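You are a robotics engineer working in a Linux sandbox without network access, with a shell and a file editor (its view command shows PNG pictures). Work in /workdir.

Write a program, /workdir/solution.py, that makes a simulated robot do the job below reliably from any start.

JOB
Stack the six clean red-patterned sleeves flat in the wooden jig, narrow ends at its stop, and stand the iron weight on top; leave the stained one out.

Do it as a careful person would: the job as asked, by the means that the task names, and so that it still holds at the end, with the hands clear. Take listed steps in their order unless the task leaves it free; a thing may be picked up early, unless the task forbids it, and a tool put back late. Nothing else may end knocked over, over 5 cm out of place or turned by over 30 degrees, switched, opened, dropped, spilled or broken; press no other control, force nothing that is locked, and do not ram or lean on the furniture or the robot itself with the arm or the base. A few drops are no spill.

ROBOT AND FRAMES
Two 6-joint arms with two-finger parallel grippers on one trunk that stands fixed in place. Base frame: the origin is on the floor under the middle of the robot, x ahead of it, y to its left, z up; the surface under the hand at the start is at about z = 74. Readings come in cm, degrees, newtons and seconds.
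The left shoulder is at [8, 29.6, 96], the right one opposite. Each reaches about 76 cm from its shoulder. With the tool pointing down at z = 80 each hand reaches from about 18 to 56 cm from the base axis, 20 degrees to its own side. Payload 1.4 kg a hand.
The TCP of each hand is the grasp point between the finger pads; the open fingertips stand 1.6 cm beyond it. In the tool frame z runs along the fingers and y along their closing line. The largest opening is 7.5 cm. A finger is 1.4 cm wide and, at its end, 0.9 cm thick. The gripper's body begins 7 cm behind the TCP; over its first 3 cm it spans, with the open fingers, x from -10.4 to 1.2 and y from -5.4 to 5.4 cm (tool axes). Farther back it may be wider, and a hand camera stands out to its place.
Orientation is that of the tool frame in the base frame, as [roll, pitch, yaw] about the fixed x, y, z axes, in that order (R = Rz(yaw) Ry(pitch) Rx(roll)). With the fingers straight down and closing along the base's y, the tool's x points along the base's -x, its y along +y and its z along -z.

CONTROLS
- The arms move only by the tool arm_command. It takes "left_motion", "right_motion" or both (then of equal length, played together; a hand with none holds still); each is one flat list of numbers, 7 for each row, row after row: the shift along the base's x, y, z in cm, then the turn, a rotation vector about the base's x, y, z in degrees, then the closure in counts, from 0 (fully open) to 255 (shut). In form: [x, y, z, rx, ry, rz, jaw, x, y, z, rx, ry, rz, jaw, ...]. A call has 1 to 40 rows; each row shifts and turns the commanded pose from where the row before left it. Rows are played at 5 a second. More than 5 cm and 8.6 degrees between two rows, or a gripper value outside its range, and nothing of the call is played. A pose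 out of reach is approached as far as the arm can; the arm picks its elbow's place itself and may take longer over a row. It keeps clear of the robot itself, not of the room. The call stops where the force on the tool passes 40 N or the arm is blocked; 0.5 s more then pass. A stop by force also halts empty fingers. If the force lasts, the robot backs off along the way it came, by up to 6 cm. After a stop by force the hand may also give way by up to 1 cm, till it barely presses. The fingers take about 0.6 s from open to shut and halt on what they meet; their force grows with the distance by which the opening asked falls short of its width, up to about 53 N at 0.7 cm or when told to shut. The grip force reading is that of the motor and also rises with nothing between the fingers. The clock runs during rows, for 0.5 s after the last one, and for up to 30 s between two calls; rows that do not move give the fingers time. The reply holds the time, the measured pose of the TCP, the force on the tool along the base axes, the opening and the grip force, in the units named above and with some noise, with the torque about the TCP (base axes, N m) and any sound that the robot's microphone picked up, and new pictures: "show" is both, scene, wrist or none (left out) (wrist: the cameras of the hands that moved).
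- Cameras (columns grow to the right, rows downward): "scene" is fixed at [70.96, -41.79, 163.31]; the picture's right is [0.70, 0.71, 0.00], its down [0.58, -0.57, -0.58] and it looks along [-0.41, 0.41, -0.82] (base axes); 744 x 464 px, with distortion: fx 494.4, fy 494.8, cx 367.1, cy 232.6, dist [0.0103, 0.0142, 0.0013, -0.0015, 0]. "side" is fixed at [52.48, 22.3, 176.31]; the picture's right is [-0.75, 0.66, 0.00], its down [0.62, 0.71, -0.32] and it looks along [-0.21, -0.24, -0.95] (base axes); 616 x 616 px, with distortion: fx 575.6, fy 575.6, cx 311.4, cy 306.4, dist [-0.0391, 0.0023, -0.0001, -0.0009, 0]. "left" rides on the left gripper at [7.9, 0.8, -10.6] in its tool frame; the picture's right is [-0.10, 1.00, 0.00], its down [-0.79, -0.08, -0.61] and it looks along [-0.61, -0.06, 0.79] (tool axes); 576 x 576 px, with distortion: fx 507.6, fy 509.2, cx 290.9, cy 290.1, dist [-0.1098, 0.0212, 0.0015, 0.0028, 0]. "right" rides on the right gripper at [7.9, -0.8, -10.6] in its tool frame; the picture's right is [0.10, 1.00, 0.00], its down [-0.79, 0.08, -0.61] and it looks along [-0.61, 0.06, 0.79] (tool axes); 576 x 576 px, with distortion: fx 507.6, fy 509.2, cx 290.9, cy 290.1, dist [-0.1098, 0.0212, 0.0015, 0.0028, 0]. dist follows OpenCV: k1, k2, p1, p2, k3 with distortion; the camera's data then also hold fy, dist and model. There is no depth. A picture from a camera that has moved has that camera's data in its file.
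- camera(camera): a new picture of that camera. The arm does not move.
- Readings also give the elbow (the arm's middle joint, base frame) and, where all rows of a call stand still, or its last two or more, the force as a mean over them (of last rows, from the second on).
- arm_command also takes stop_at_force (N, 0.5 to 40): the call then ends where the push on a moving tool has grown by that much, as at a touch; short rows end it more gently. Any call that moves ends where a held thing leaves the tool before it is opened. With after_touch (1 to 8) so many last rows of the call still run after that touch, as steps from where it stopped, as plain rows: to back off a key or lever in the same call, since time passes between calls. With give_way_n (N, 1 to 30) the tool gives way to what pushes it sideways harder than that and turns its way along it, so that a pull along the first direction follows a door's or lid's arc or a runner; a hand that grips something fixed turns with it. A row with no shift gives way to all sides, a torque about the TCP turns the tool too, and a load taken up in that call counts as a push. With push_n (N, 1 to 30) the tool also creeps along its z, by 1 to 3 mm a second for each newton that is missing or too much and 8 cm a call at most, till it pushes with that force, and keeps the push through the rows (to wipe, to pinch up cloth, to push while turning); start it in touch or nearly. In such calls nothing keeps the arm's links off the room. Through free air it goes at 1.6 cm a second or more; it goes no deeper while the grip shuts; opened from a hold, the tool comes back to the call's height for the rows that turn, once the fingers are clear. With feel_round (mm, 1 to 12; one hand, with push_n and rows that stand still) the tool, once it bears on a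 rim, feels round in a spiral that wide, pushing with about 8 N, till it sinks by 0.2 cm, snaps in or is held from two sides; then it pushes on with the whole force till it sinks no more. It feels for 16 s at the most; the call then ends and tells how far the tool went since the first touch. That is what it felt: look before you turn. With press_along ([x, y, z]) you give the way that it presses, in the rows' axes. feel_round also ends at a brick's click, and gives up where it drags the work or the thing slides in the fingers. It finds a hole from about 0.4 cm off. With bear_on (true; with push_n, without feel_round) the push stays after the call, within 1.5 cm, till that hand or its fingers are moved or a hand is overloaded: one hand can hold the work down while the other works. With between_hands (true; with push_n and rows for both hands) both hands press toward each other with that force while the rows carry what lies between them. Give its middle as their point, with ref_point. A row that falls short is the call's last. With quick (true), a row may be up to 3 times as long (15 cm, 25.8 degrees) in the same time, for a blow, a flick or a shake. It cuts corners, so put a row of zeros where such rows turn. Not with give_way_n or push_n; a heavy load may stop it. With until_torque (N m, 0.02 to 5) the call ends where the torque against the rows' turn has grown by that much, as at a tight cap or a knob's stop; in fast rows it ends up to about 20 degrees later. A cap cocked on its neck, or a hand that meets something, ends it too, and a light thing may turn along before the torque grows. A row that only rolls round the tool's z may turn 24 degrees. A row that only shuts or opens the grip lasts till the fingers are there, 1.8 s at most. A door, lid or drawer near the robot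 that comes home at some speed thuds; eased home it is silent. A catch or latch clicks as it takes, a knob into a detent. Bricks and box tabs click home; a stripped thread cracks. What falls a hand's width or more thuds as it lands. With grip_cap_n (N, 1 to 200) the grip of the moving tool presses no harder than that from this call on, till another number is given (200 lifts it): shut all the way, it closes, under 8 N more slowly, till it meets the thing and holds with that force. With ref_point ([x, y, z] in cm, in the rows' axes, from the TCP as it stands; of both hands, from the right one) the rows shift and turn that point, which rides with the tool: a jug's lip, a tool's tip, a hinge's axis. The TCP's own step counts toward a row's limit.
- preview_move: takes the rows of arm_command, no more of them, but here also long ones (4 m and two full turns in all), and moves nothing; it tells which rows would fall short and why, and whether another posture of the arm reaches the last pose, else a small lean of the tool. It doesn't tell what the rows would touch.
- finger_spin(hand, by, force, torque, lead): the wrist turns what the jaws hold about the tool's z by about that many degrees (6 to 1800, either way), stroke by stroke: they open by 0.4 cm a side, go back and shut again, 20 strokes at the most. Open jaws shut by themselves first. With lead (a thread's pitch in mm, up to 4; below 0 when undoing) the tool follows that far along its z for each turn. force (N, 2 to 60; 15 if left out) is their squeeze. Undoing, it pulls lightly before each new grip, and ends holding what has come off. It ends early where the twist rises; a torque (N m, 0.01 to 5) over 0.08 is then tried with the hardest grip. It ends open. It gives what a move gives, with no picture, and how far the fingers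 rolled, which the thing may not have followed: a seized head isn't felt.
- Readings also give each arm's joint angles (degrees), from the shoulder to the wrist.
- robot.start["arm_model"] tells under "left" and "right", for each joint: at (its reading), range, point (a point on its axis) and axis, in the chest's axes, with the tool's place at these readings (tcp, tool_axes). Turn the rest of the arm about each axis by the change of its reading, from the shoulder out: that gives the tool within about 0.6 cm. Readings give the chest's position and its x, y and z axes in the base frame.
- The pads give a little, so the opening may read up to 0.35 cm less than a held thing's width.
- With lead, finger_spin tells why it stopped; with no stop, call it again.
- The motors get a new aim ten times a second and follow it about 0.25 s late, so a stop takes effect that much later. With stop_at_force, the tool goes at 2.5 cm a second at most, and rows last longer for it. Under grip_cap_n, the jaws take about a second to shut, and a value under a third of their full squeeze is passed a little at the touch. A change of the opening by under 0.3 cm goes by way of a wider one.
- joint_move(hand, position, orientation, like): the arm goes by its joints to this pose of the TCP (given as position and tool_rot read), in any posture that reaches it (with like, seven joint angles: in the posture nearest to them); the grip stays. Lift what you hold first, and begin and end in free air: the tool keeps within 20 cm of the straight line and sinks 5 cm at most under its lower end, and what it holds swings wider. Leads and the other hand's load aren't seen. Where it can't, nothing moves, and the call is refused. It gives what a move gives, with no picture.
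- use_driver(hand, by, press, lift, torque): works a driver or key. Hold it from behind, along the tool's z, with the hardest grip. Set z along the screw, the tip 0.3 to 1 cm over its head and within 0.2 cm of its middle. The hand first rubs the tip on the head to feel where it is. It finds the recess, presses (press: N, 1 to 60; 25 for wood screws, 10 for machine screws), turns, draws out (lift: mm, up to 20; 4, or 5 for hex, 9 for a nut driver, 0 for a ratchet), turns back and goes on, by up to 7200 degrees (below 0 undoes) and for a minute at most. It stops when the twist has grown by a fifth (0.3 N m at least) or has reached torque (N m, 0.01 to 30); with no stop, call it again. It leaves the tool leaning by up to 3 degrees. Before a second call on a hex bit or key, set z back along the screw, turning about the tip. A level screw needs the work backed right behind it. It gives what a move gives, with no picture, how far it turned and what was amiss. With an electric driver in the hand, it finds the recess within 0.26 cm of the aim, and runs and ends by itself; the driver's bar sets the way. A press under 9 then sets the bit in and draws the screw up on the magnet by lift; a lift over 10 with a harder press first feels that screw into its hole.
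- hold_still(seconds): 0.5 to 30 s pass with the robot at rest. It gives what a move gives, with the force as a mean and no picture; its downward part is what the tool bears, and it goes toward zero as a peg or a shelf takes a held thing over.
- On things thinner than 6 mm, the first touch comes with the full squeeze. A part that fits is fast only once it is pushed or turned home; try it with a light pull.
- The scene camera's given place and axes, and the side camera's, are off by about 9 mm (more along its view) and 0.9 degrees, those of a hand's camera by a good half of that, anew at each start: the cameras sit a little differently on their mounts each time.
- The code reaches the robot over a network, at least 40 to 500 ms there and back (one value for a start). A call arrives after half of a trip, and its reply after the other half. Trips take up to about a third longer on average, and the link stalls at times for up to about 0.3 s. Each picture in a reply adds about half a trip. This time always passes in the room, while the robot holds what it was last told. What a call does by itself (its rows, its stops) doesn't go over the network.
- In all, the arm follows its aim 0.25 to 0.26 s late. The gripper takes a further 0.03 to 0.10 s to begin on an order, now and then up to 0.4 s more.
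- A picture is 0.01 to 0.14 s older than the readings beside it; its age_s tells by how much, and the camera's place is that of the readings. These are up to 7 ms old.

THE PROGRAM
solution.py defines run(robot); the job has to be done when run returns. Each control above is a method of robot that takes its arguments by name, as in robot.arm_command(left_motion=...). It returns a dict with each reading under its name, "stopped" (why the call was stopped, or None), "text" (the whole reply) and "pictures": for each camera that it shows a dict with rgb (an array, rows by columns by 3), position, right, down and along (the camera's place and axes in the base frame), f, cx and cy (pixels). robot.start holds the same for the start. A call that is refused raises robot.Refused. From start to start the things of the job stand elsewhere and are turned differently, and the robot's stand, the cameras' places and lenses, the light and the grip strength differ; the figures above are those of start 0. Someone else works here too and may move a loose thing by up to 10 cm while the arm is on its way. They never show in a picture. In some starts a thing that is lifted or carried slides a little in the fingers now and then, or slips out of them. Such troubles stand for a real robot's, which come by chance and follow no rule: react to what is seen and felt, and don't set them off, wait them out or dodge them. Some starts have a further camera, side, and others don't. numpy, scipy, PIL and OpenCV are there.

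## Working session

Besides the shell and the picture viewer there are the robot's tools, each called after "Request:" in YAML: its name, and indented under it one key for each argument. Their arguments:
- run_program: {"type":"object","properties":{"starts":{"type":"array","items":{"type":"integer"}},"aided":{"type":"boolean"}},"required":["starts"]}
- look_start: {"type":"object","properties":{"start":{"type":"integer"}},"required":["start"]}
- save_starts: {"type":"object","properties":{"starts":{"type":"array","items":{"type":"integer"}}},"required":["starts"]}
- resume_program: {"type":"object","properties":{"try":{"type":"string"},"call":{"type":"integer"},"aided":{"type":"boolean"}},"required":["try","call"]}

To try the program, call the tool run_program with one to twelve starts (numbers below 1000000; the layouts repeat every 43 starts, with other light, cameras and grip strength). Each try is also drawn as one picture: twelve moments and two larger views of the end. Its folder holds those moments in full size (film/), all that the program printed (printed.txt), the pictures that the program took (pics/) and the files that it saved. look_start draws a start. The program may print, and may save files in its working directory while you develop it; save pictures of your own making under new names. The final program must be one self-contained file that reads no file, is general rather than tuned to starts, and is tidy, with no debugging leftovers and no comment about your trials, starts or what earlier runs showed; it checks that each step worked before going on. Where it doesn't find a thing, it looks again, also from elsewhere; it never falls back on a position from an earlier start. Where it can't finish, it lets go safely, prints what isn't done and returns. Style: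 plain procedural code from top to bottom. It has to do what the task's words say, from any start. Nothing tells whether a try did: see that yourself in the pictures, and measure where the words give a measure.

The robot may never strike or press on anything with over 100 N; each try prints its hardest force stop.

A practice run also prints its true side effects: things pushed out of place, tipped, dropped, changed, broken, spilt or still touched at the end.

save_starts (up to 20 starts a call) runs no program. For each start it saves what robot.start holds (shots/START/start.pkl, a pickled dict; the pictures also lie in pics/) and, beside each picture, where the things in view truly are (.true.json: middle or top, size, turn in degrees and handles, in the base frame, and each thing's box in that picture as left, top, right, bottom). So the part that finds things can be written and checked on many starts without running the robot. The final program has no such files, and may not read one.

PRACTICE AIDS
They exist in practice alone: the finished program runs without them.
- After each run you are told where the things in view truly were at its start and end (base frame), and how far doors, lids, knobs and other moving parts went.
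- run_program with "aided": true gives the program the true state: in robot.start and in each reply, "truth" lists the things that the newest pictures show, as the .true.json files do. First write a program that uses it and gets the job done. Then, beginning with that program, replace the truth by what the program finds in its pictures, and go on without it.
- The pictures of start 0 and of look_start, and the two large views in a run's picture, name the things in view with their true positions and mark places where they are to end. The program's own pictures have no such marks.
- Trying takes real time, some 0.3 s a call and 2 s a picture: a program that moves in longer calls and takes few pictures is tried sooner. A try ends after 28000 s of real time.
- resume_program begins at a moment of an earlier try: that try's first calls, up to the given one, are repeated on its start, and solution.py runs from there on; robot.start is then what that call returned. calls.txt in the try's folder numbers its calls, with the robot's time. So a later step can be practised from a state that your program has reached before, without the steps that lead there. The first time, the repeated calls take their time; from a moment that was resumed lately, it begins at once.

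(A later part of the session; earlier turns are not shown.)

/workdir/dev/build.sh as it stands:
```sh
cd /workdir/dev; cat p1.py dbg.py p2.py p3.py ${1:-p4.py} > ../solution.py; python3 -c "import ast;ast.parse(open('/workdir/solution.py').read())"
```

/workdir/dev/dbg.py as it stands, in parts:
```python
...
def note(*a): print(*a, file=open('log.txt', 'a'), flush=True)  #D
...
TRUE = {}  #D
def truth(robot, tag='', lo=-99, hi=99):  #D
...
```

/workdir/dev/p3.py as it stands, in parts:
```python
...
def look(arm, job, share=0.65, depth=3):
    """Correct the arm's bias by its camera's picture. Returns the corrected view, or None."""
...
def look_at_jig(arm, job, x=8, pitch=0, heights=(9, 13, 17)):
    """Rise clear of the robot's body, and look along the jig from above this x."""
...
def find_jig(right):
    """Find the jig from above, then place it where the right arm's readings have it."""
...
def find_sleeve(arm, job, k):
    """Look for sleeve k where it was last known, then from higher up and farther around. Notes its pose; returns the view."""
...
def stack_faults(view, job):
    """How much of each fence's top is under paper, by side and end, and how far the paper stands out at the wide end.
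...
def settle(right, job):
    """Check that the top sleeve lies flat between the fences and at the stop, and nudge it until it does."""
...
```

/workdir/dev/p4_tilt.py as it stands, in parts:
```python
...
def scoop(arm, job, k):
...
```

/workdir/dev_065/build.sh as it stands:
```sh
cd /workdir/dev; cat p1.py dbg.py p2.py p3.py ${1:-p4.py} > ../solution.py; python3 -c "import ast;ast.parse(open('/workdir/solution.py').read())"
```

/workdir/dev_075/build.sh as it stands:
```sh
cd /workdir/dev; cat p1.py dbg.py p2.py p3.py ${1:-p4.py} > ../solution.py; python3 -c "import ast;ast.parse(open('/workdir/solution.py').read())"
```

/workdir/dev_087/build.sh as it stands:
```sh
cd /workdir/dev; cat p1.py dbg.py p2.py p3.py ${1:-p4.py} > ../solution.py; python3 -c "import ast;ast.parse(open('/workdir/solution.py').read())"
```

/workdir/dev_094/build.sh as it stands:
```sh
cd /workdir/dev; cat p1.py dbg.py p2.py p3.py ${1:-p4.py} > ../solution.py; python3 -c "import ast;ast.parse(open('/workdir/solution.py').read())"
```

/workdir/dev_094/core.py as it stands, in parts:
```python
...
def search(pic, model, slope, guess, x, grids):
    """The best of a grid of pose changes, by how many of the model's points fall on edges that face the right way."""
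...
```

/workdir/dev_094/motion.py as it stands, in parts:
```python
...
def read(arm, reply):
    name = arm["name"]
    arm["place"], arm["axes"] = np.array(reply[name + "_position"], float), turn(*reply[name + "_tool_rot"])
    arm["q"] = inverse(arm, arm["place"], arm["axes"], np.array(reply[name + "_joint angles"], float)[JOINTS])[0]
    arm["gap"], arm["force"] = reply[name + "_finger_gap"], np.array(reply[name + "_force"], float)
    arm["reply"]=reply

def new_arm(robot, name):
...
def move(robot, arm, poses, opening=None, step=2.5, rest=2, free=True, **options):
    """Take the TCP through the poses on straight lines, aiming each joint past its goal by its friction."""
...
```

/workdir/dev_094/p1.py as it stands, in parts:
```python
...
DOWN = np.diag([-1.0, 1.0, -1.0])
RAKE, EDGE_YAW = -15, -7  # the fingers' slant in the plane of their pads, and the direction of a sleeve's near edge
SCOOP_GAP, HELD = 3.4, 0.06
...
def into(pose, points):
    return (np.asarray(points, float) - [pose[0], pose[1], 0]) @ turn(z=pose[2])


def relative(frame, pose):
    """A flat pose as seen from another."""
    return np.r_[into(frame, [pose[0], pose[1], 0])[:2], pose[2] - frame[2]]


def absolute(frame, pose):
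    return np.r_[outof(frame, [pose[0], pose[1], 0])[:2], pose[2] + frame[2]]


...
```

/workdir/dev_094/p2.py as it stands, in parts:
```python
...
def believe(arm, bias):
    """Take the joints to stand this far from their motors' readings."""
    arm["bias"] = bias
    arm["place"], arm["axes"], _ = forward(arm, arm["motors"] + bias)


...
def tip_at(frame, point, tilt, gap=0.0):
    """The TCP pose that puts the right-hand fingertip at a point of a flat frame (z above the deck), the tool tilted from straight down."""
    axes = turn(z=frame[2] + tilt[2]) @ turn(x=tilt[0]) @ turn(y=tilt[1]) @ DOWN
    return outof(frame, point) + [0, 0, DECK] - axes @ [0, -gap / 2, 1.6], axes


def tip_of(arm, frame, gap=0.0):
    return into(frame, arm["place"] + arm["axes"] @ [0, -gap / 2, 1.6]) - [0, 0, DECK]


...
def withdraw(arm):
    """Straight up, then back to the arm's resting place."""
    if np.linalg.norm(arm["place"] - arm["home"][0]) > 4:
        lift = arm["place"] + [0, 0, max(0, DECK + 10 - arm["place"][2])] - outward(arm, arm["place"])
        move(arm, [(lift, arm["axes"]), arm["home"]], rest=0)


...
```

View /workdir/dev/a.png

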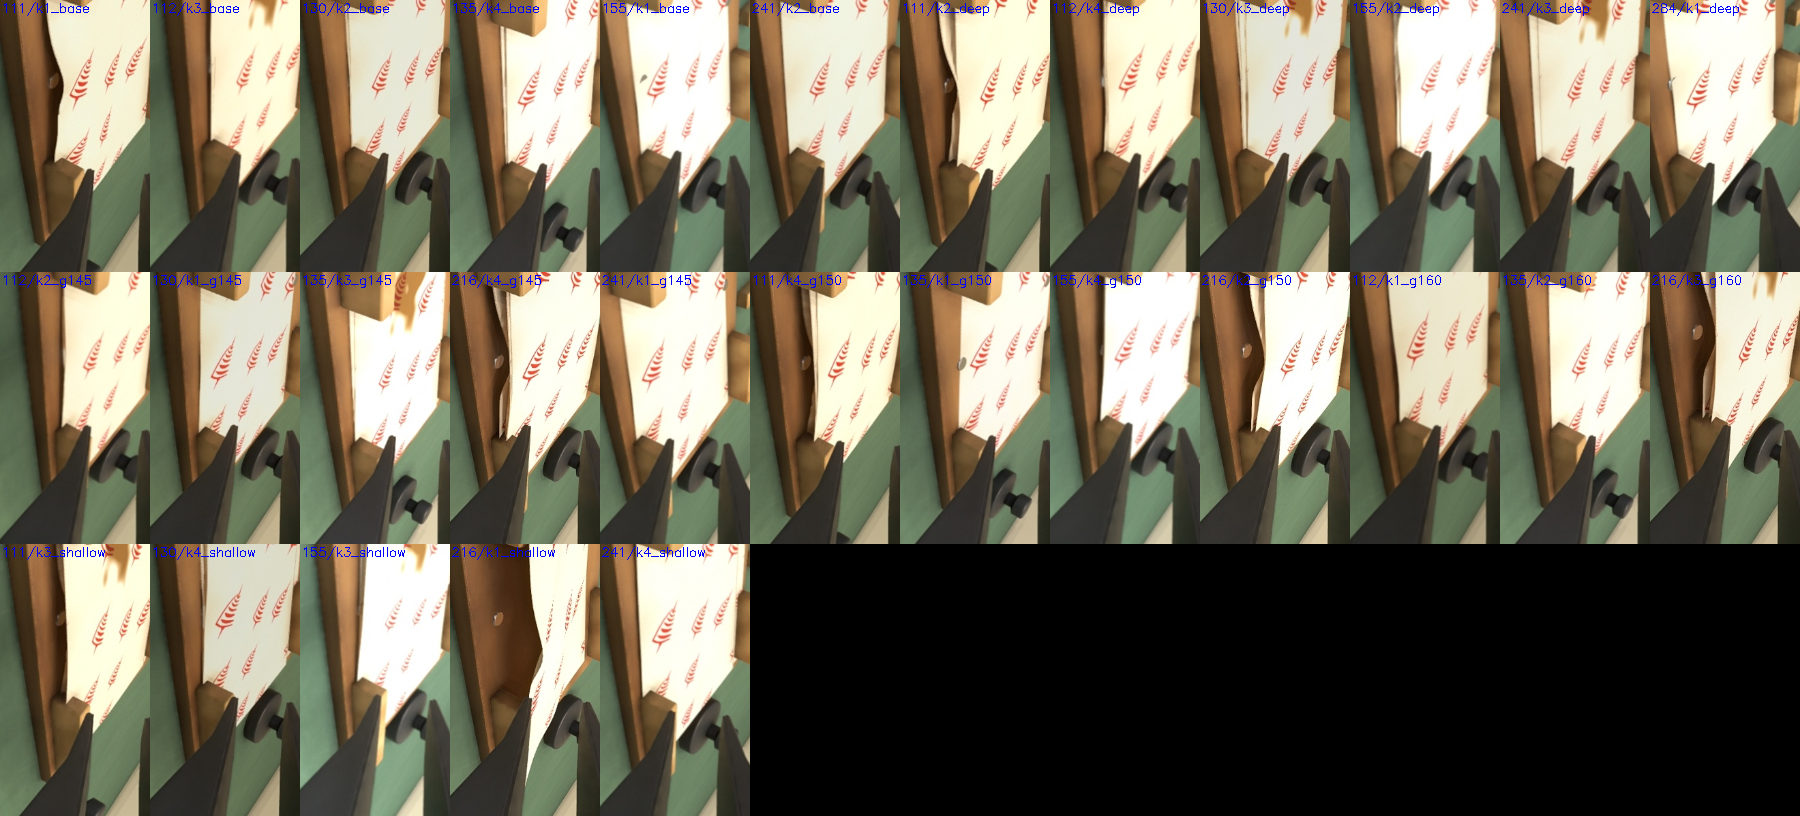

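```bash
cd /workdir && python3 - <<'EOF'
import cv2,glob,numpy as np
fs=['runs/103_start111/q1_base.jpg','runs/103_start216/q1_shallow.jpg','runs/103_start155/q1_base.jpg','runs/103_start135/q1_g150.jpg']
ims=[cv2.resize(cv2.imread(f),(1170,300)) for f in fs]
for f,i in zip(fs,ims): cv2.putText(i,f[-25:],(3,14),0,0.5,(255,0,0),1)
cv2.imwrite('/workdir/dev/a.png',np.vstack(ims))
EOF
awk '/SLEEVE 0/,/SLEEVE 1/' runs/103_start111/log.txt | tail -22 | cut -c1-200;  awk '/SLEEVE 0/,/SLEEVE 1/' runs/103_start216/log.txt | tail -22| cut -c1-200
```

```text
  mv r t 22.2 err [0.07 0.08 0.21] [-0.1  -0.23 -0.22] F [-6.  -3.8  1.9] gap 3.35 
  mv r t 23.8 err [ 0.15 -0.07  0.06] [-0.15  0.17 -0.07] F [-5.3 -4.   2.1] gap 3.35 
  mv r t 26.2 err [-0.38 -0.51 -0.47] [-0.66  1.53 -0.01] F [-0.7 -1.6  5.7] gap 3.35 
   shut 15.62 [15.26 -2.68  1.08] 0.16
  mv r t 30.0 err [0.41 0.12 0.5 ] [ 0.13 -1.19 -0.05] F [-2.1  1.1 -2.3] gap 0.16 
   SHAPE up [-13.8  -3.1  -4.7] [-14.1   1.1  -8.3] [11.5 -3.  -1.8] [10.9  6.3 -9.2]
  mv r t 32.2 err [ 0.45 -0.13 -0.1 ] [-0.57 -0.17 -0.94] F [-6.9  0.9  0.3] gap 0.16 
  mv r t 34.4 err [-0.21  0.01 -0.41] [-0.49  0.96 -0.28] F [1.3 0.4 3.2] gap 0.16 
   SHAPE 62 [-13.4  -2.9  -5.6] [-14.    2.2  -7.9] [11.2 -2.9 -2.8] [10.5  7.8 -8.1]
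  mv r t 36.6 err [-0.19 -0.06 -0.19] [-0.07  0.41  0.  ] F [0.  0.4 3.1] gap 0.16 
   SHAPE 72 [-11.   -2.5  -8.9] [-11.8   2.9 -10.2] [10.5 -3.  -5. ] [10.   8.6 -8. ]
  mv r t 38.9 err [-0.1   0.06 -0.04] [ 0.11 -0.1   0.19] F [ 0.4 -0.6  2.6] gap 0.17 
   SHAPE 82 [ -9.4  -1.  -10.7] [-10.4   4.5 -11. ] [10.4 -2.1 -5.9] [ 9.7  9.6 -7.3]
  mv r t 41.1 err [ 0.29 -0.02  0.1 ] [-0.11  0.32 -0.27] F [-4.5  1.1  3.8] gap 0.17 
   SHAPE 92 [ -9.2   0.9 -11.1] [-10.2   6.4 -10.5] [10.4 -1.3 -6.6] [ 9.8 10.6 -6. ]
  mv r t 44.3 err [0.07 0.09 0.33] [ 0.68 -0.75  0.6 ] F [ 4.3 -2.6 -4.1] gap 0.15 
  mv r t 45.9 err [ 0.12 -0.07  0.06] [-0.21 -0.53 -0.17] F [ 4.1 -1.5 -3.6] gap 0.15 
  mv r t 49.7 err [0.25 0.   0.16] [-0.17 -0.35  0.  ] F [ 1.2  1.3 -3.2] gap 1.96 
   dump 4
   cam [0. 0. 0.] [ 0.13  0.27 -0.43  1.06 -0.13  0.04] 112 0.93
  mv r t 51.7 err [0.44 0.23 0.41] [ 1.52 -1.86  0.4 ] F [ 4.4 -0.9 -0.7] gap 7.51 
SLEEVE 1 ('deep', {'deep': 0.6})
  mv r t 18.8 err [0.17 0.11 0.14] [ 0.22 -0.17  0.14] F [-5.4 -2.6  1.9] gap 3.43 
  mv r t 20.1 err [-0.12 -0.25 -0.09] [-0.1   0.24 -0.17] F [-6.4 -4.5  3.2] gap 3.43 
  mv r t 22.3 err [-0.44 -0.3  -0.46] [-0.92  1.39 -0.41] F [ 0.2 -0.3  3.3] gap 3.43 
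   shut 15.34 [15.21 -2.74  1.57] 0.16
  mv r t 25.6 err [0.43 0.15 0.45] [ 0.3  -1.19 -0.37] F [-1.7  0.7 -3.5] gap 0.16 
   SHAPE up [-14.6  -2.   -2.9] [-14.8   2.3  -6.5] [11.7 -2.1  0.8] [11.4  7.5 -6.3]
  mv r t 27.6 err [ 0.37 -0.14 -0.14] [-0.18 -0.08 -1.28] F [-6.2  1.2 -0.3] gap 0.16 
  mv r t 29.6 err [-0.06  0.   -0.19] [-0.28  0.38 -0.03] F [-0.1 -0.1  3.1] gap 0.16 
   SHAPE 62 [-13.7  -3.   -5.3] [-14.2   2.   -7.7] [11.5 -1.4  1.4] [11.   9.  -4.3]
  mv r t 31.6 err [-0.13  0.01 -0.17] [ 0.08  0.42 -0.18] F [-0.5  0.6  3.4] gap 0.16 
   SHAPE 72 [-12.3  -2.3  -7.4] [-13.1   3.1  -8.6] [11.8 -1.5  1.7] [11.4  9.7 -1.8]
  mv r t 33.6 err [-0.05  0.13  0.16] [-0.02  0.03  0.2 ] F [-1.5 -0.7  3. ] gap 0.16 
   SHAPE 82 [-10.4  -1.1  -9.5] [-11.4   4.4  -9.6] [12.1 -1.7  1.9] [11.7  9.9  0.5]
  mv r t 35.6 err [ 0.54 -0.19 -0.53] [ 0.56  3.32 -0.93] F [-2.8  1.   3.5] gap 0.14 
   SHAPE 92 [-9.6  1.  -9.6] [-10.5   6.4  -8.7] [12.5 -2.2  1.4] [12.4  9.4  2.3]
  mv r t 38.6 err [0.05 0.25 0.22] [ 0.89  0.08 -0.18] F [ 3.1 -3.5 -4. ] gap 0.18 
  mv r t 40.0 err [0.13 0.04 0.01] [ 0.15 -0.47 -0.25] F [ 4.1 -2.9 -3.3] gap 0.18 
  mv r t 44.0 err [-0.06  0.11  0.12] [0.23 0.55 0.03] F [ 0.8  0.6 -3. ] gap 1.95 
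   dump 4
   cam [0. 0. 0.] [-0.14  0.03  0.05 -0.15  0.21  0.36] 100 0.9
  mv r t 45.8 err [0.8  0.25 0.51] [ 0.96 -2.17  0.35] F [ 5.1 -1.2  0.5] gap 7.46 
SLEEVE 1 ('g150', {'gx': 15.0})
```

View /workdir/dev/a.png

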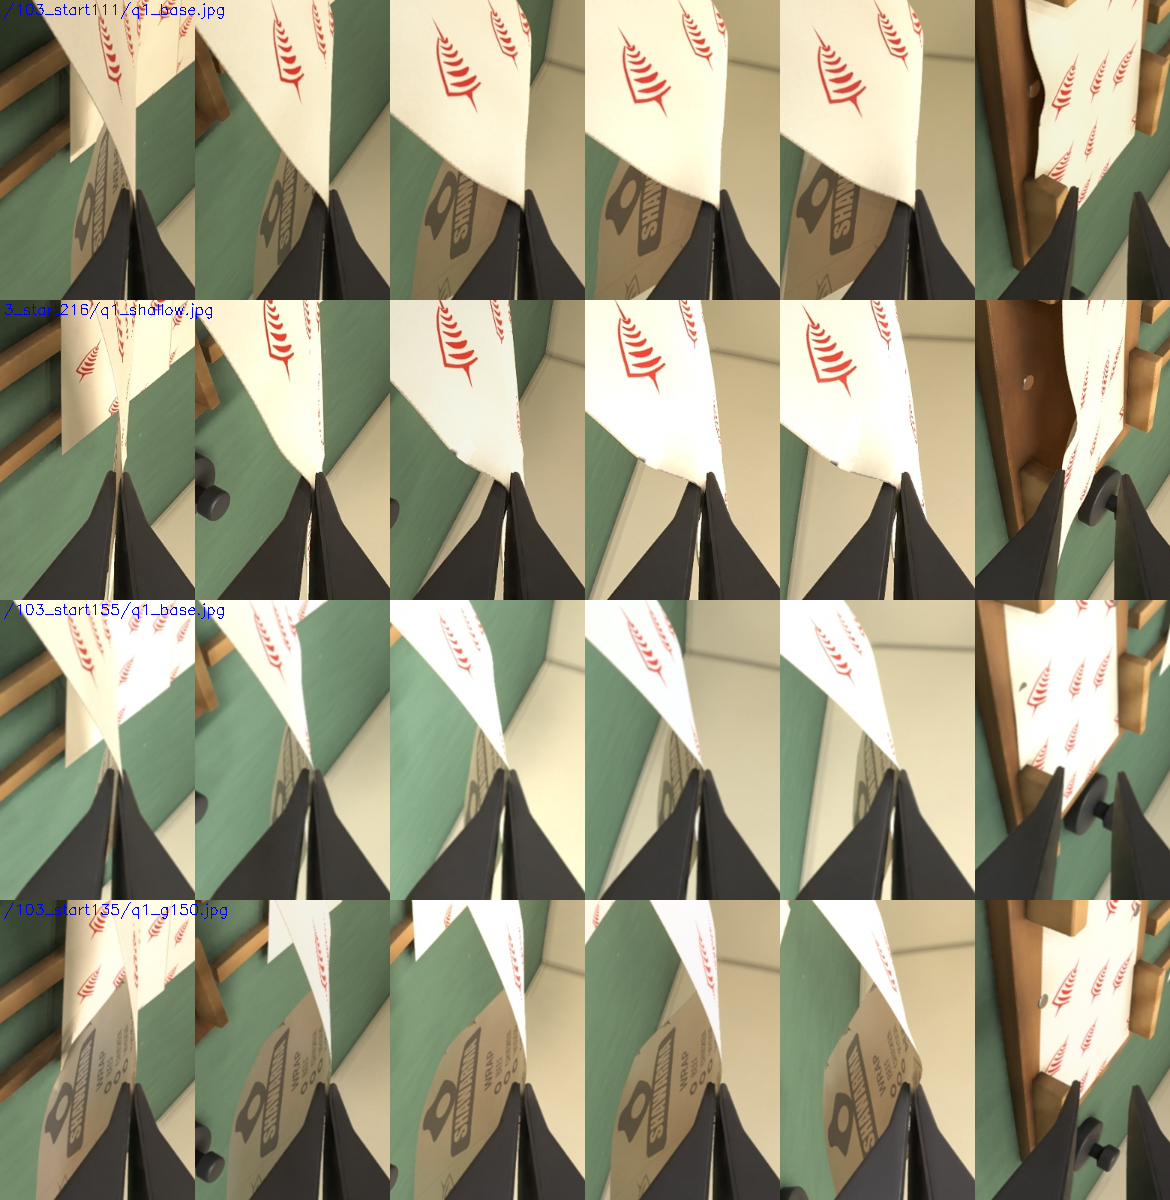

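```bash
cd /workdir && cat > dev/p4_low.py <<'EOF'


V = {}
def scoop_site(job, k):
    x, y, yaw = relative(job["jig"], absolute(job["row"][k], (V['now'][1].get('gx', 15.5), -5.3, 0)))
    return absolute(job["jig"], (np.clip(x, 14.0, 15.4 + 0.7 * V['now'][1].get('free', 0)), y, 0)), EDGE_YAW + yaw


def held(arm, job, tag):
    pass


def corners(arm, job, tag):
    if 'J' not in TRUE: truth(arm['robot'], '', 0, 0)
    ts = [t for t in arm['reply'].get('truth', []) if 'sleeve' in t['name'] and abs(t['centre'][1] - TRUE['J'][1]) < 8]
    if not ts: note('   CORN', tag, 'none'); return
    t = max(ts, key=lambda t: t['centre'][2])
    c = into(TRUE['J'], t['corners']) - [0, 0, 75]; c = sorted(c.round(1), key=lambda p: (p[0] > c[:, 0].mean(), p[1]))
    note('   CORN', tag, *c, (into(TRUE['J'], t['centre']) - [0, 0, 75]).round(1), 'top %.1f' % (t['top_z'] - 75))


def bring(arm, job, k, grip):
    v = V['now'][1]
    believe(arm, job["bias at jig"])
    here, above = tip_of(arm, job["jig"]), np.array([grip + v['way'][0][0], 0.5, 13])
    count = int(here[1] / 10) + 1
    for share in np.arange(1, count + 1) / count:
        move(arm, [tip_at(job["jig"], here + share * (above - here), (52 + (v['way'][0][3] - 52) * share, RAKE, EDGE_YAW))], step=2.5, rest=0)
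    del job["row"][k]
    return arm["gap"] > HELD


def lay(arm, job, grip):
    name, v = V['now']
    way = v['way'] + [(-0.4, -6.8, 2.5, 61), (-0.4, -7.5, 5, 61)]
    way = [tip_at(job["jig"], (grip + x, y, z), (tilt, RAKE, EDGE_YAW + v.get('yaw', 0))) for x, y, z, tilt in way]
    move(arm, way[:-3], step=1.5, show='wrist')
    corners(arm, job, 'way2')
    move(arm, way[-3:-2], step=0.8)
    move(arm, [], 2, rest=3)
    move(arm, way[-2:], step=1.2, rest=2, show="wrist")
    corners(arm, job, 'laid')
    job["stacked"] += 1
    cv2.imwrite('k%d_%s.jpg' % (job['stacked'], name), arm['reply']['pictures']['right']['rgb'][:400, 90:420, ::-1])
    if look(arm, job, 0.87, depth=1) is not None:
        job["bias at jig"] = arm["bias"]


def run(robot):
    import os
    variants = eval(open('/workdir/dev/variant.txt').read())
    seed = int(os.getcwd().split('start')[-1])
    right, left = new_arm(robot, "right", (27, -45, 98)), new_arm(robot, "left", (30, 29, 98))
    withdraw(left)
    withdraw(right)
    job = find_jig(right)
    left["home"] = np.array([32, job["jig"][1] + 54, 99]), DOWN
    withdraw(left)
    for k in range(4):
        V['now'] = variants[(seed + k) % len(variants)]
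        note('SLEEVE', k, V['now'])
        for _ in range(3):
            find_sleeve(right, job, k)
            grip = scoop(right, job, k)
            if grip is not None:
                break
        if grip is None or not bring(right, job, k, grip):
            return
        lay(right, job, grip)
        covered, gap = stack_faults(look_at_jig(right, job), job)
        if covered.max() > 0.3:
            settle(right, job)
EOF
cat > dev/variant.txt <<'EOF'
[('low155', dict(gx=15.5, free=1, way=[(4, -3, 8.5, 53), (2.5, -5, 5.5, 59), (1.0, -4.0, 3.4, 63), (-0.4, -3.5, 2.5, 61)])),
 ('low151', dict(gx=15.1, way=[(4, -3, 8.5, 53), (2.5, -5, 5.5, 59), (1.0, -4.0, 3.4, 63), (-0.4, -3.5, 2.5, 61)]))]
EOF
cat > dev/laystats.py <<'EOF'
import glob,re,sys,numpy as np
np.set_printoptions(precision=1,suppress=True,linewidth=220)
num=lambda s:[float(x) for x in re.findall(r'-?\d+\.?\d*(?:e-?\d+)?',s)]
out=[];R={}
for pat in sys.argv[1:]:
  for run in sorted(glob.glob('/workdir/runs/'+pat)):
    try: L=open(run+'/log.txt').read()
    except OSError: continue
    n=0
    for part in L.split('SLEEVE ')[1:]:
        name=re.search(r"'(\w+)'",part)[1]; sh=re.findall(r'   shut (.*)',part); w=re.search(r'CORN way2 (.*)',part); l=re.search(r'CORN laid (.*)',part)
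        if not l or 'none' in l[1]+w[1]: out.append('%s %s.%s none'%(name,run.split('start')[-1],part[0])); continue
        n+=1; w,l=np.array(num(w[1])),np.array(num(l[1])); top=l[15]-0.1*n-0.2; cov=max(num(re.search(r'faults (\[.*?\])',part)[1]))
        yaw=lambda c:np.degrees(np.arctan2(c[7]+c[10]-c[1]-c[4],c[6]+c[9]-c[0]-c[3]))
        R.setdefault(name,[]).append([top>0.35 and cov<0.3,cov>0.3,len(sh)>1,'stopped' in part,l[12]-13.6,l[13],yaw(l),w[1],w[7],w[4],w[10],yaw(w)])
        if top>0.25 or cov>0.3 or len(sh)>1 or 'stopped' in part or l[12]>14.4: out.append('%-8s %4s.%s x%d g %.1f y %.2f z %.1f gap %.2f'%(name,run.split('start')[-1],part[0],len(sh),*[num(sh[-1])[i] for i in (0,2,3,4)])+' top %.1f cov %.1f %s way2 %s laid %s'%(top,cov,'STOP'*('stopped' in part),w[:12].reshape(4,3)[:,1:].ravel(),l[12:15]))
print('\n'.join(sorted(out)))
np.set_printoptions(precision=2)
for k,v in R.items(): v=np.array(v,float); print(k,len(v),'kink/fence/miss/stop',v[:,:4].sum(0),'x,y,yaw | way2 NNy WNy NFy WFy yaw',v[:,4:].mean(0),v[:,4:].std(0))
EOF
sh dev/build.sh p4_low.py
```

```text
(no output)
```

Request:
run_program:
  starts: [112,155,130,241,216,284,135,111,143,142,98,227]
  aided: true

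```text
start 112: the program ran to its end; ended at 136 s after 77 calls; force stops 0; side effects: none; picture: runs/104_start112/film.png
truly, at the start (base frame, cm): red-patterned sleeve middle [43.4, 39.2, 75.0]; red-patterned sleeve middle [43.7, 31.9, 75.0]; red-patterned sleeve middle [44.0, 25.1, 75.0]; red-patterned sleeve middle [43.4, 17.9, 75.0]; red-patterned sleeve middle [44.0, 3.9, 75.0]; red-patterned sleeve middle [43.4, -3.2, 75.0]; round iron weight middle [61.7, -17.9, 76.3], turned -45.0 degrees; red locking key middle [33.5, -37.0, 75.0], turned -83.0 degrees; steel printing frame middle [36.0, -54.5, 74.9], turned -90.0 degrees; red locking key middle [41.5, -37.0, 75.0], turned -98.0 degrees; stained red-patterned sleeve middle [43.7, 11.1, 75.0]; spit picture block middle [52.8, -41.5, 75.2], turned -2.0 degrees; letter r block middle [52.8, -48.0, 75.2], turned -96.0 degrees; letter a block middle [52.8, -35.0, 75.2], turned -87.0 degrees; yellow spacing bar middle [38.5, -72.0, 74.6], turned 2.0 degrees; letter a block middle [60.5, -46.1, 75.2], turned 88.0 degrees
truly, at the end (base frame, cm): red-patterned sleeve middle [43.4, 39.2, 75.0]; red-patterned sleeve middle [43.7, 31.9, 75.0]; red-patterned sleeve middle [43.8, 25.0, 75.0]; red-patterned sleeve middle [43.5, -19.9, 75.5]; red-patterned sleeve middle [43.4, -19.9, 75.4]; red-patterned sleeve middle [43.5, -19.9, 75.2]; round iron weight middle [61.7, -17.9, 76.3], turned -45.0 degrees; stained red-patterned sleeve middle [43.6, -20.0, 75.5]; red locking key middle [33.5, -37.0, 75.0], turned -83.0 degrees; red locking key middle [41.5, -37.0, 75.0], turned -98.0 degrees; letter a block middle [52.8, -35.0, 75.2], turned -87.0 degrees; spit picture block middle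 [52.8, -41.5, 75.2], turned -2.0 degrees; letter m block middle [60.5, -35.0, 75.2], turned -94.0 degrees; letter r block middle [52.8, -48.0, 75.2], turned -96.0 degrees; letter o block middle [60.5, -40.6, 75.2], turned -85.0 degrees; steel printing frame middle [36.0, -54.5, 74.9], turned -90.0 degrees

start 155: the program ran to its end; ended at 133 s after 77 calls; force stops 0; side effects: none; picture: runs/104_start155/film.png
truly, at the start (base frame, cm): red-patterned sleeve middle [43.4, 39.2, 75.0]; red-patterned sleeve middle [43.7, 31.9, 75.0]; red-patterned sleeve middle [44.0, 25.1, 75.0]; red-patterned sleeve middle [43.4, 17.9, 75.0]; red-patterned sleeve middle [44.0, 3.9, 75.0]; red-patterned sleeve middle [43.4, -3.2, 75.0]; round iron weight middle [61.7, -17.9, 76.3], turned -45.0 degrees; red locking key middle [33.5, -37.0, 75.0], turned -83.0 degrees; steel printing frame middle [36.0, -54.5, 74.9], turned -90.0 degrees; stained red-patterned sleeve middle [43.7, 11.1, 75.0]; red locking key middle [41.5, -37.0, 75.0], turned -98.0 degrees; spit picture block middle [52.8, -41.5, 75.2], turned -2.0 degrees; letter r block middle [52.8, -48.0, 75.2], turned -96.0 degrees; letter a block middle [52.8, -35.0, 75.2], turned -87.0 degrees; letter a block middle [60.5, -46.1, 75.2], turned 88.0 degrees; letter o block middle [60.5, -40.6, 75.2], turned -85.0 degrees
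truly, at the end (base frame, cm): red-patterned sleeve middle [43.4, 39.1, 75.0]; red-patterned sleeve middle [43.7, 31.8, 75.0]; red-patterned sleeve middle [44.0, 25.2, 75.0]; red-patterned sleeve middle [44.0, -19.8, 75.4]; red-patterned sleeve middle [43.5, -19.9, 75.3]; red-patterned sleeve middle [43.5, -19.9, 75.2]; round iron weight middle [61.7, -17.9, 76.3], turned -45.0 degrees; stained red-patterned sleeve middle [43.6, -19.7, 75.4]; red locking key middle [33.5, -37.0, 75.0], turned -83.0 degrees; red locking key middle [41.5, -37.0, 75.0], turned -98.0 degrees; letter a block middle [52.8, -35.0, 75.2], turned -87.0 degrees; spit picture block middle [52.8, -41.5, 75.2], turned -2.0 degrees; letter m block middle [60.5, -35.0, 75.2], turned -94.0 degrees; letter r block middle [52.8, -48.0, 75.2], turned -96.0 degrees; letter o block middle [60.5, -40.6, 75.2], turned -85.0 degrees; steel printing frame middle [36.0, -54.5, 74.9], turned -90.0 degrees

start 130: the program ran to its end; ended at 138 s after 77 calls; force stops 0; side effects: none; picture: runs/104_start130/film.png
truly, at the start (base frame, cm): red-patterned sleeve middle [43.4, 39.2, 75.0]; red-patterned sleeve middle [43.7, 31.9, 75.0]; red-patterned sleeve middle [44.0, 25.1, 75.0]; red-patterned sleeve middle [43.4, 17.9, 75.0]; red-patterned sleeve middle [44.0, 3.9, 75.0]; red-patterned sleeve middle [43.4, -3.2, 75.0]; round iron weight middle [63.7, -15.8, 76.3], turned -60.0 degrees; red locking key middle [33.5, -37.0, 75.0], turned -83.0 degrees; stained red-patterned sleeve middle [43.7, 11.1, 75.0]; steel printing frame middle [36.0, -54.5, 74.9], turned -90.0 degrees; red locking key middle [41.5, -37.0, 75.0], turned -98.0 degrees; spit picture block middle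 [52.8, -41.5, 75.2], turned -2.0 degrees; letter r block middle [52.8, -48.0, 75.2], turned -96.0 degrees; letter a block middle [52.8, -35.0, 75.2], turned -87.0 degrees; yellow spacing bar middle [38.5, -72.0, 74.6], turned 2.0 degrees; letter a block middle [60.5, -46.1, 75.2], turned 88.0 degrees
truly, at the end (base frame, cm): red-patterned sleeve middle [43.4, 39.2, 75.0]; red-patterned sleeve middle [43.7, 31.9, 75.0]; red-patterned sleeve middle [44.0, 25.2, 75.0]; red-patterned sleeve middle [43.7, -20.0, 75.4]; red-patterned sleeve middle [43.5, -19.8, 75.3]; red-patterned sleeve middle [43.5, -19.8, 75.2]; round iron weight middle [63.7, -15.8, 76.3], turned -60.0 degrees; stained red-patterned sleeve middle [43.8, -19.8, 75.4]; red locking key middle [33.5, -37.0, 75.0], turned -83.0 degrees; red locking key middle [41.5, -37.0, 75.0], turned -98.0 degrees; letter a block middle [52.8, -35.0, 75.2], turned -87.0 degrees; spit picture block middle [52.8, -41.5, 75.2], turned -2.0 degrees; letter m block middle [60.5, -35.0, 75.2], turned -94.0 degrees; letter r block middle [52.8, -48.0, 75.2], turned -96.0 degrees; letter o block middle [60.5, -40.6, 75.2], turned -85.0 degrees; steel printing frame middle [36.0, -54.5, 74.9], turned -90.0 degrees

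start 241: the program ran to its end; ended at 146 s after 77 calls; force stops 0; side effects: none; picture: runs/104_start241/film.png
truly, at the start (base frame, cm): red-patterned sleeve middle [43.4, 39.2, 75.0]; red-patterned sleeve middle [43.7, 31.9, 75.0]; red-patterned sleeve middle [44.0, 25.1, 75.0]; red-patterned sleeve middle [43.4, 17.9, 75.0]; red-patterned sleeve middle [44.0, 4.0, 75.0]; red-patterned sleeve middle [43.4, -3.1, 75.0]; round iron weight middle [61.7, -17.9, 76.3], turned -45.0 degrees; red locking key middle [33.5, -37.0, 75.0], turned -83.0 degrees; steel printing frame middle [36.0, -54.5, 74.9], turned -90.0 degrees; red locking key middle [41.5, -37.0, 75.0], turned -98.0 degrees; stained red-patterned sleeve middle [43.7, 11.2, 75.0]; spit picture block middle [52.8, -41.5, 75.2], turned -2.0 degrees; letter r block middle [52.8, -48.0, 75.2], turned -96.0 degrees; letter a block middle [52.8, -35.0, 75.2], turned -87.0 degrees; letter a block middle [60.5, -46.1, 75.2], turned 88.0 degrees; letter o block middle [60.5, -40.5, 75.2], turned -85.0 degrees
truly, at the end (base frame, cm): red-patterned sleeve middle [43.4, 39.2, 75.0]; red-patterned sleeve middle [43.7, 31.9, 75.0]; red-patterned sleeve middle [43.9, 25.5, 75.0]; red-patterned sleeve middle [43.7, -19.7, 75.4]; red-patterned sleeve middle [43.6, -19.7, 75.3]; red-patterned sleeve middle [43.4, -19.6, 75.2]; round iron weight middle [61.7, -17.9, 76.3], turned -45.0 degrees; stained red-patterned sleeve middle [43.8, -19.9, 75.4]; red locking key middle [33.5, -37.0, 75.0], turned -83.0 degrees; red locking key middle [41.5, -37.0, 75.0], turned -98.0 degrees; letter a block middle [52.8, -35.0, 75.2], turned -87.0 degrees; spit picture block middle [52.8,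 -41.5, 75.2], turned -2.0 degrees; letter m block middle [60.5, -35.0, 75.2], turned -94.0 degrees; letter r block middle [52.8, -48.0, 75.2], turned -96.0 degrees; letter o block middle [60.5, -40.5, 75.2], turned -85.0 degrees; steel printing frame middle [36.0, -54.5, 74.9], turned -90.0 degrees

start 216: the program ran to its end; ended at 135 s after 77 calls; force stops 0; side effects: none; picture: runs/104_start216/film.png
truly, at the start (base frame, cm): red-patterned sleeve middle [43.4, 39.2, 75.0]; red-patterned sleeve middle [43.7, 31.9, 75.0]; red-patterned sleeve middle [44.0, 25.1, 75.0]; red-patterned sleeve middle [43.4, 17.9, 75.0]; red-patterned sleeve middle [44.0, 3.9, 75.0]; red-patterned sleeve middle [43.4, -3.2, 75.0]; round iron weight middle [63.7, -15.8, 76.3], turned -60.0 degrees; red locking key middle [33.5, -37.0, 75.0], turned -83.0 degrees; steel printing frame middle [36.0, -54.5, 74.9], turned -90.0 degrees; red locking key middle [41.5, -37.0, 75.0], turned -98.0 degrees; stained red-patterned sleeve middle [43.7, 11.1, 75.0]; spit picture block middle [52.8, -41.5, 75.2], turned -2.0 degrees; letter r block middle [52.8, -48.0, 75.2], turned -96.0 degrees; letter a block middle [52.8, -35.0, 75.2], turned -87.0 degrees; yellow spacing bar middle [38.5, -72.0, 74.6], turned 2.0 degrees; letter a block middle [60.5, -46.1, 75.2], turned 88.0 degrees
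truly, at the end (base frame, cm): red-patterned sleeve middle [43.4, 39.2, 75.0]; red-patterned sleeve middle [43.7, 31.9, 75.0]; red-patterned sleeve middle [44.0, 25.3, 75.0]; red-patterned sleeve middle [44.0, -19.9, 75.4]; red-patterned sleeve middle [43.5, -19.6, 75.3]; red-patterned sleeve middle [43.6, -19.6, 75.2]; round iron weight middle [63.7, -15.8, 76.3], turned -60.0 degrees; stained red-patterned sleeve middle [43.5, -19.8, 75.4]; red locking key middle [33.5, -37.0, 75.0], turned -83.0 degrees; red locking key middle [41.5, -37.0, 75.0], turned -98.0 degrees; letter a block middle [52.8, -35.0, 75.2], turned -87.0 degrees; spit picture block middle [52.8, -41.5, 75.2], turned -2.0 degrees; letter m block middle [60.5, -35.0, 75.2], turned -94.0 degrees; letter r block middle [52.8, -48.0, 75.2], turned -96.0 degrees; letter o block middle [60.5, -40.6, 75.2], turned -85.0 degrees; steel printing frame middle [36.0, -54.5, 74.9], turned -90.0 degrees

start 284: the program ran to its end; ended at 167 s after 87 calls; force stops 0; side effects: none; picture: runs/104_start284/film.png
truly, at the start (base frame, cm): red-patterned sleeve middle [43.4, 39.2, 75.0]; red-patterned sleeve middle [43.7, 31.9, 75.0]; red-patterned sleeve middle [44.0, 25.1, 75.0]; red-patterned sleeve middle [43.4, 17.9, 75.0]; red-patterned sleeve middle [44.0, 4.0, 75.0]; red-patterned sleeve middle [43.4, -3.1, 75.0]; round iron weight middle [61.7, -17.9, 76.3], turned -45.0 degrees; red locking key middle [33.5, -37.0, 75.0], turned -83.0 degrees; stained red-patterned sleeve middle [43.7, 11.2, 75.0]; steel printing frame middle [36.0, -54.5, 74.9], turned -90.0 degrees; red locking key middle [41.5, -37.0, 75.0], turned -98.0 degrees; spit picture block middle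 [52.8, -41.5, 75.2], turned -2.0 degrees; letter r block middle [52.8, -48.0, 75.2], turned -96.0 degrees; letter a block middle [52.8, -35.0, 75.2], turned -87.0 degrees; letter a block middle [60.5, -46.1, 75.2], turned 88.0 degrees; letter o block middle [60.5, -40.5, 75.2], turned -85.0 degrees
truly, at the end (base frame, cm): red-patterned sleeve middle [43.4, 39.2, 75.0]; red-patterned sleeve middle [43.7, 31.9, 75.0]; red-patterned sleeve middle [44.0, 25.0, 75.0]; red-patterned sleeve middle [44.1, -19.9, 75.5]; red-patterned sleeve middle [43.5, -19.5, 75.3]; red-patterned sleeve middle [43.9, -19.4, 75.2]; round iron weight middle [61.7, -17.9, 76.3], turned -45.0 degrees; stained red-patterned sleeve middle [43.4, -19.6, 75.4]; red locking key middle [33.5, -37.0, 75.0], turned -83.0 degrees; red locking key middle [41.5, -37.0, 75.0], turned -98.0 degrees; letter a block middle [52.8, -35.0, 75.2], turned -87.0 degrees; spit picture block middle [52.8, -41.5, 75.2], turned -2.0 degrees; letter m block middle [60.5, -35.0, 75.2], turned -94.0 degrees; letter o block middle [60.5, -40.5, 75.2], turned -85.0 degrees; steel printing frame middle [36.0, -54.5, 74.9], turned -90.0 degrees

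start 135: the program ran to its end; ended at 172 s after 78 calls; force stops 1, the hardest at 40 N; side effects: none; picture: runs/104_start135/film.png
truly, at the start (base frame, cm): red-patterned sleeve middle [38.4, 39.2, 75.0]; red-patterned sleeve middle [38.7, 31.9, 75.0]; red-patterned sleeve middle [39.0, 25.1, 75.0]; red-patterned sleeve middle [38.4, 17.9, 75.0]; red-patterned sleeve middle [39.0, 4.0, 75.0]; red-patterned sleeve middle [38.4, -3.1, 75.0]; round iron weight middle [63.2, -19.2, 76.3], turned -78.0 degrees; red locking key middle [28.5, -37.0, 75.0], turned -83.0 degrees; steel printing frame middle [31.0, -54.5, 74.9], turned -90.0 degrees; red locking key middle [36.5, -37.0, 75.0], turned -98.0 degrees; spit picture block middle [47.8, -41.5, 75.2], turned -2.0 degrees; letter r block middle [47.8, -48.0, 75.2], turned -96.0 degrees; stained red-patterned sleeve middle [38.7, 11.2, 75.0]; letter a block middle [47.8, -35.0, 75.2], turned -87.0 degrees; letter a block middle [55.5, -46.1, 75.2], turned 88.0 degrees; letter o block middle [55.5, -40.5, 75.2], turned -85.0 degrees
truly, at the end (base frame, cm): red-patterned sleeve middle [38.4, 39.2, 75.0]; red-patterned sleeve middle [38.7, 31.9, 75.0]; red-patterned sleeve middle [39.1, 25.4, 75.0]; red-patterned sleeve middle [38.8, -20.0, 75.4]; red-patterned sleeve middle [38.5, -19.8, 75.3]; red-patterned sleeve middle [38.4, -19.2, 75.2]; round iron weight middle [63.2, -19.2, 76.3], turned -78.0 degrees; stained red-patterned sleeve middle [38.6, -19.6, 75.4]; red locking key middle [28.5, -37.0, 75.0], turned -83.0 degrees; red locking key middle [36.5, -37.0, 75.0], turned -98.0 degrees; letter a block middle [47.8, -35.0, 75.2], turned -87.0 degrees; spit picture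 block middle [47.8, -41.5, 75.2], turned -2.0 degrees; letter m block middle [55.5, -35.0, 75.2], turned -94.0 degrees; letter r block middle [47.8, -48.0, 75.2], turned -96.0 degrees; letter o block middle [55.5, -40.5, 75.2], turned -85.0 degrees; steel printing frame middle [31.0, -54.5, 74.9], turned -90.0 degrees

start 111: the program ran to its end; ended at 147 s after 78 calls; force stops 0; side effects: none; picture: runs/104_start111/film.png
truly, at the start (base frame, cm): red-patterned sleeve middle [43.4, 44.2, 75.0]; red-patterned sleeve middle [43.7, 36.9, 75.0]; red-patterned sleeve middle [44.0, 30.1, 75.0]; red-patterned sleeve middle [43.4, 22.9, 75.0]; red-patterned sleeve middle [44.0, 9.0, 75.0]; red-patterned sleeve middle [43.4, 1.9, 75.0]; round iron weight middle [63.6, -21.0, 76.3], turned 118.0 degrees; stained red-patterned sleeve middle [43.7, 16.2, 75.0]; steel printing frame middle [36.0, -49.5, 74.9], turned -90.0 degrees; red locking key middle [33.5, -32.0, 75.0], turned -83.0 degrees; red locking key middle [41.5, -32.0, 75.0], turned -98.0 degrees; letter r block middle [52.8, -43.0, 75.2], turned -96.0 degrees; spit picture block middle [52.8, -36.5, 75.2], turned -2.0 degrees; letter a block middle [52.8, -30.0, 75.2], turned -87.0 degrees; yellow spacing bar middle [38.5, -67.0, 74.6], turned 2.0 degrees; letter a block middle [60.5, -41.1, 75.2], turned 88.0 degrees
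truly, at the end (base frame, cm): red-patterned sleeve middle [43.4, 44.2, 75.0]; red-patterned sleeve middle [43.7, 36.9, 75.0]; red-patterned sleeve middle [44.0, 30.1, 75.0]; red-patterned sleeve middle [43.4, -14.7, 75.4]; red-patterned sleeve middle [43.5, -15.0, 75.3]; red-patterned sleeve middle [43.4, -14.7, 75.2]; round iron weight middle [63.6, -21.0, 76.3], turned 118.0 degrees; stained red-patterned sleeve middle [43.6, -14.9, 75.4]; red locking key middle [33.5, -32.0, 75.0], turned -83.0 degrees; red locking key middle [41.5, -32.0, 75.0], turned -98.0 degrees; letter a block middle [52.8, -30.0, 75.2], turned -87.0 degrees; spit picture block middle [52.8, -36.5, 75.2], turned -2.0 degrees; letter m block middle [60.5, -30.0, 75.2], turned -94.0 degrees; letter r block middle [52.8, -43.0, 75.2], turned -96.0 degrees; letter o block middle [60.5, -35.5, 75.2], turned -85.0 degrees; steel printing frame middle [36.0, -49.5, 74.9], turned -90.0 degrees

start 143: the program ran to its end; ended at 145 s after 78 calls; force stops 0; side effects: none; picture: runs/104_start143/film.png
truly, at the start (base frame, cm): red-patterned sleeve middle [38.4, 44.2, 75.0]; red-patterned sleeve middle [38.7, 36.9, 75.0]; red-patterned sleeve middle [39.0, 30.1, 75.0]; red-patterned sleeve middle [38.4, 22.9, 75.0]; red-patterned sleeve middle [39.0, 9.0, 75.0]; red-patterned sleeve middle [38.4, 1.9, 75.0]; round iron weight middle [66.6, -4.7, 76.3], turned -130.0 degrees; red locking key middle [28.5, -32.0, 75.0], turned -83.0 degrees; steel printing frame middle [31.0, -49.5, 74.9], turned -90.0 degrees; red locking key middle [36.5, -32.0, 75.0], turned -98.0 degrees; stained red-patterned sleeve middle [38.7, 16.2, 75.0]; letter r block middle [47.8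, -43.0, 75.2], turned -96.0 degrees; spit picture block middle [47.8, -36.5, 75.2], turned -2.0 degrees; letter a block middle [47.8, -30.0, 75.2], turned -87.0 degrees; letter a block middle [55.5, -41.1, 75.2], turned 88.0 degrees; letter o block middle [55.5, -35.5, 75.2], turned -85.0 degrees
truly, at the end (base frame, cm): red-patterned sleeve middle [38.4, 44.2, 75.0]; red-patterned sleeve middle [38.7, 36.9, 75.0]; red-patterned sleeve middle [39.1, 30.1, 75.0]; red-patterned sleeve middle [38.6, -14.5, 75.6]; red-patterned sleeve middle [38.7, -14.8, 75.4]; red-patterned sleeve middle [38.5, -14.9, 75.2]; round iron weight middle [66.6, -4.7, 76.3], turned -130.0 degrees; stained red-patterned sleeve middle [38.6, -15.0, 75.5]; red locking key middle [28.5, -32.0, 75.0], turned -83.0 degrees; red locking key middle [36.5, -32.0, 75.0], turned -98.0 degrees; letter a block middle [47.8, -30.0, 75.2], turned -87.0 degrees; spit picture block middle [47.8, -36.5, 75.2], turned -2.0 degrees; letter m block middle [55.5, -30.0, 75.2], turned -94.0 degrees; letter o block middle [55.5, -35.5, 75.2], turned -85.0 degrees; steel printing frame middle [31.0, -49.5, 74.9], turned -90.0 degrees

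start 142: the program ran to its end; ended at 188 s after 107 calls; force stops 0; side effects: none; picture: runs/104_start142/film.png
truly, at the start (base frame, cm): red-patterned sleeve middle [43.4, 49.2, 75.0]; red-patterned sleeve middle [43.7, 41.9, 75.0]; red-patterned sleeve middle [44.0, 35.1, 75.0]; red-patterned sleeve middle [43.4, 27.9, 75.0]; red-patterned sleeve middle [44.0, 14.0, 75.0]; red-patterned sleeve middle [43.4, 6.9, 75.0]; round iron weight middle [64.6, 9.7, 76.3], turned 29.0 degrees; steel printing frame middle [36.0, -44.5, 74.9], turned -90.0 degrees; red locking key middle [33.5, -27.0, 75.0], turned -83.0 degrees; red locking key middle [41.5, -27.0, 75.0], turned -98.0 degrees; letter r block middle [52.8, -38.0, 75.2], turned -96.0 degrees; stained red-patterned sleeve middle [43.7, 21.2, 75.0]; spit picture block middle [52.8, -31.5, 75.2], turned -2.0 degrees; letter a block middle [52.8, -25.0, 75.2], turned -87.0 degrees; yellow spacing bar middle [38.5, -62.0, 74.6], turned 2.0 degrees; letter a block middle [60.5, -36.1, 75.2], turned 88.0 degrees
truly, at the end (base frame, cm): red-patterned sleeve middle [43.4, 49.2, 75.0]; red-patterned sleeve middle [43.7, 41.9, 75.0]; red-patterned sleeve middle [44.0, 35.5, 75.0]; red-patterned sleeve middle [43.4, -9.5, 75.5]; red-patterned sleeve middle [43.6, -9.3, 75.3]; red-patterned sleeve middle [43.4, -9.9, 75.2]; round iron weight middle [64.6, 9.7, 76.3], turned 29.0 degrees; stained red-patterned sleeve middle [43.6, -10.0, 75.5]; red locking key middle [33.5, -27.0, 75.0], turned -83.0 degrees; red locking key middle [41.5, -27.0, 75.0], turned -98.0 degrees; letter a block middle [52.8, -25.0, 75.2], turned -87.0 degrees; spit picture block middle [52.8, -31.5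, 75.2], turned -2.0 degrees; letter m block middle [60.5, -25.0, 75.2], turned -94.0 degrees; steel printing frame middle [36.0, -44.5, 74.9], turned -90.0 degrees; letter r block middle [52.8, -38.0, 75.2], turned -96.0 degrees; letter o block middle [60.5, -30.5, 75.2], turned -85.0 degrees

start 98: the program ran to its end; ended at 155 s after 76 calls; force stops 0; side effects: none; picture: runs/104_start98/film.png
truly, at the start (base frame, cm): red-patterned sleeve middle [33.4, 34.2, 75.0]; red-patterned sleeve middle [33.7, 26.9, 75.0]; red-patterned sleeve middle [34.0, 20.1, 75.0]; red-patterned sleeve middle [33.4, 12.9, 75.0]; red-patterned sleeve middle [34.0, -1.1, 75.0]; red-patterned sleeve middle [33.4, -8.2, 75.0]; round iron weight middle [59.0, -15.3, 76.3], turned -180.0 degrees; red locking key middle [23.5, -42.0, 75.0], turned -83.0 degrees; red locking key middle [31.5, -42.0, 75.0], turned -98.0 degrees; stained red-patterned sleeve middle [33.7, 6.1, 75.0]; steel printing frame middle [26.0, -59.5, 74.9], turned -90.0 degrees; spit picture block middle [42.8, -46.5, 75.2], turned -2.0 degrees; letter a block middle [42.8, -40.0, 75.2], turned -87.0 degrees; letter r block middle [42.8, -53.0, 75.2], turned -96.0 degrees; letter o block middle [50.5, -45.6, 75.2], turned -85.0 degrees; letter m block middle [50.5, -40.0, 75.2], turned -94.0 degrees
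truly, at the end (base frame, cm): red-patterned sleeve middle [33.4, 34.2, 75.0]; red-patterned sleeve middle [33.7, 26.8, 75.0]; red-patterned sleeve middle [34.0, 19.9, 75.0]; red-patterned sleeve middle [33.8, -24.7, 75.4]; red-patterned sleeve middle [33.4, -25.0, 75.3]; red-patterned sleeve middle [33.5, -24.6, 75.2]; round iron weight middle [59.0, -15.3, 76.3], turned -180.0 degrees; stained red-patterned sleeve middle [33.4, -24.9, 75.4]; red locking key middle [31.5, -42.0, 75.0], turned -98.0 degrees; letter a block middle [42.8, -40.0, 75.2], turned -87.0 degrees; spit picture block middle [42.8, -46.5, 75.2], turned -2.0 degrees; letter m block middle [50.5, -40.0, 75.2], turned -94.0 degrees; letter o block middle [50.5, -45.6, 75.2], turned -85.0 degrees; steel printing frame middle [26.0, -59.5, 74.9], turned -90.0 degrees; letter a block middle [50.5, -51.1, 75.2], turned 88.0 degrees; letter s block middle [50.5, -56.7, 75.2], turned -93.0 degrees

start 227: the program ran to its end; ended at 165 s after 76 calls; force stops 0; side effects: none; picture: runs/104_start227/film.png
truly, at the start (base frame, cm): red-patterned sleeve middle [33.4, 34.2, 75.0]; red-patterned sleeve middle [33.7, 26.9, 75.0]; red-patterned sleeve middle [34.0, 20.1, 75.0]; red-patterned sleeve middle [33.4, 12.9, 75.0]; red-patterned sleeve middle [34.0, -1.0, 75.0]; red-patterned sleeve middle [33.4, -8.2, 75.0]; round iron weight middle [59.0, -15.3, 76.3], turned -180.0 degrees; red locking key middle [23.5, -42.0, 75.0], turned -83.0 degrees; red locking key middle [31.5, -42.0, 75.0], turned -98.0 degrees; stained red-patterned sleeve middle [33.7, 6.1, 75.0]; steel printing frame middle [26.0, -59.5, 74.9], turned -90.0 degrees; spit picture block middle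 [42.8, -46.5, 75.2], turned -2.0 degrees; letter a block middle [42.8, -40.0, 75.2], turned -87.0 degrees; letter r block middle [42.8, -53.0, 75.2], turned -96.0 degrees; letter o block middle [50.5, -45.6, 75.2], turned -85.0 degrees; letter m block middle [50.5, -40.0, 75.2], turned -94.0 degrees
truly, at the end (base frame, cm): red-patterned sleeve middle [33.4, 34.2, 75.0]; red-patterned sleeve middle [33.7, 26.9, 75.0]; red-patterned sleeve middle [34.0, 20.1, 75.0]; red-patterned sleeve middle [33.7, -24.6, 75.4]; red-patterned sleeve middle [33.4, -24.5, 75.3]; red-patterned sleeve middle [33.4, -24.1, 75.2]; round iron weight middle [59.0, -15.3, 76.3], turned -180.0 degrees; stained red-patterned sleeve middle [33.5, -24.2, 75.4]; red locking key middle [23.5, -42.0, 75.0], turned -83.0 degrees; red locking key middle [31.5, -42.0, 75.0], turned -98.0 degrees; letter a block middle [42.8, -40.0, 75.2], turned -87.0 degrees; spit picture block middle [42.8, -46.5, 75.2], turned -2.0 degrees; letter m block middle [50.5, -40.0, 75.2], turned -94.0 degrees; letter o block middle [50.5, -45.6, 75.2], turned -85.0 degrees; steel printing frame middle [26.0, -59.5, 74.9], turned -90.0 degrees; letter a block middle [50.5, -51.1, 75.2], turned 88.0 degrees
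```

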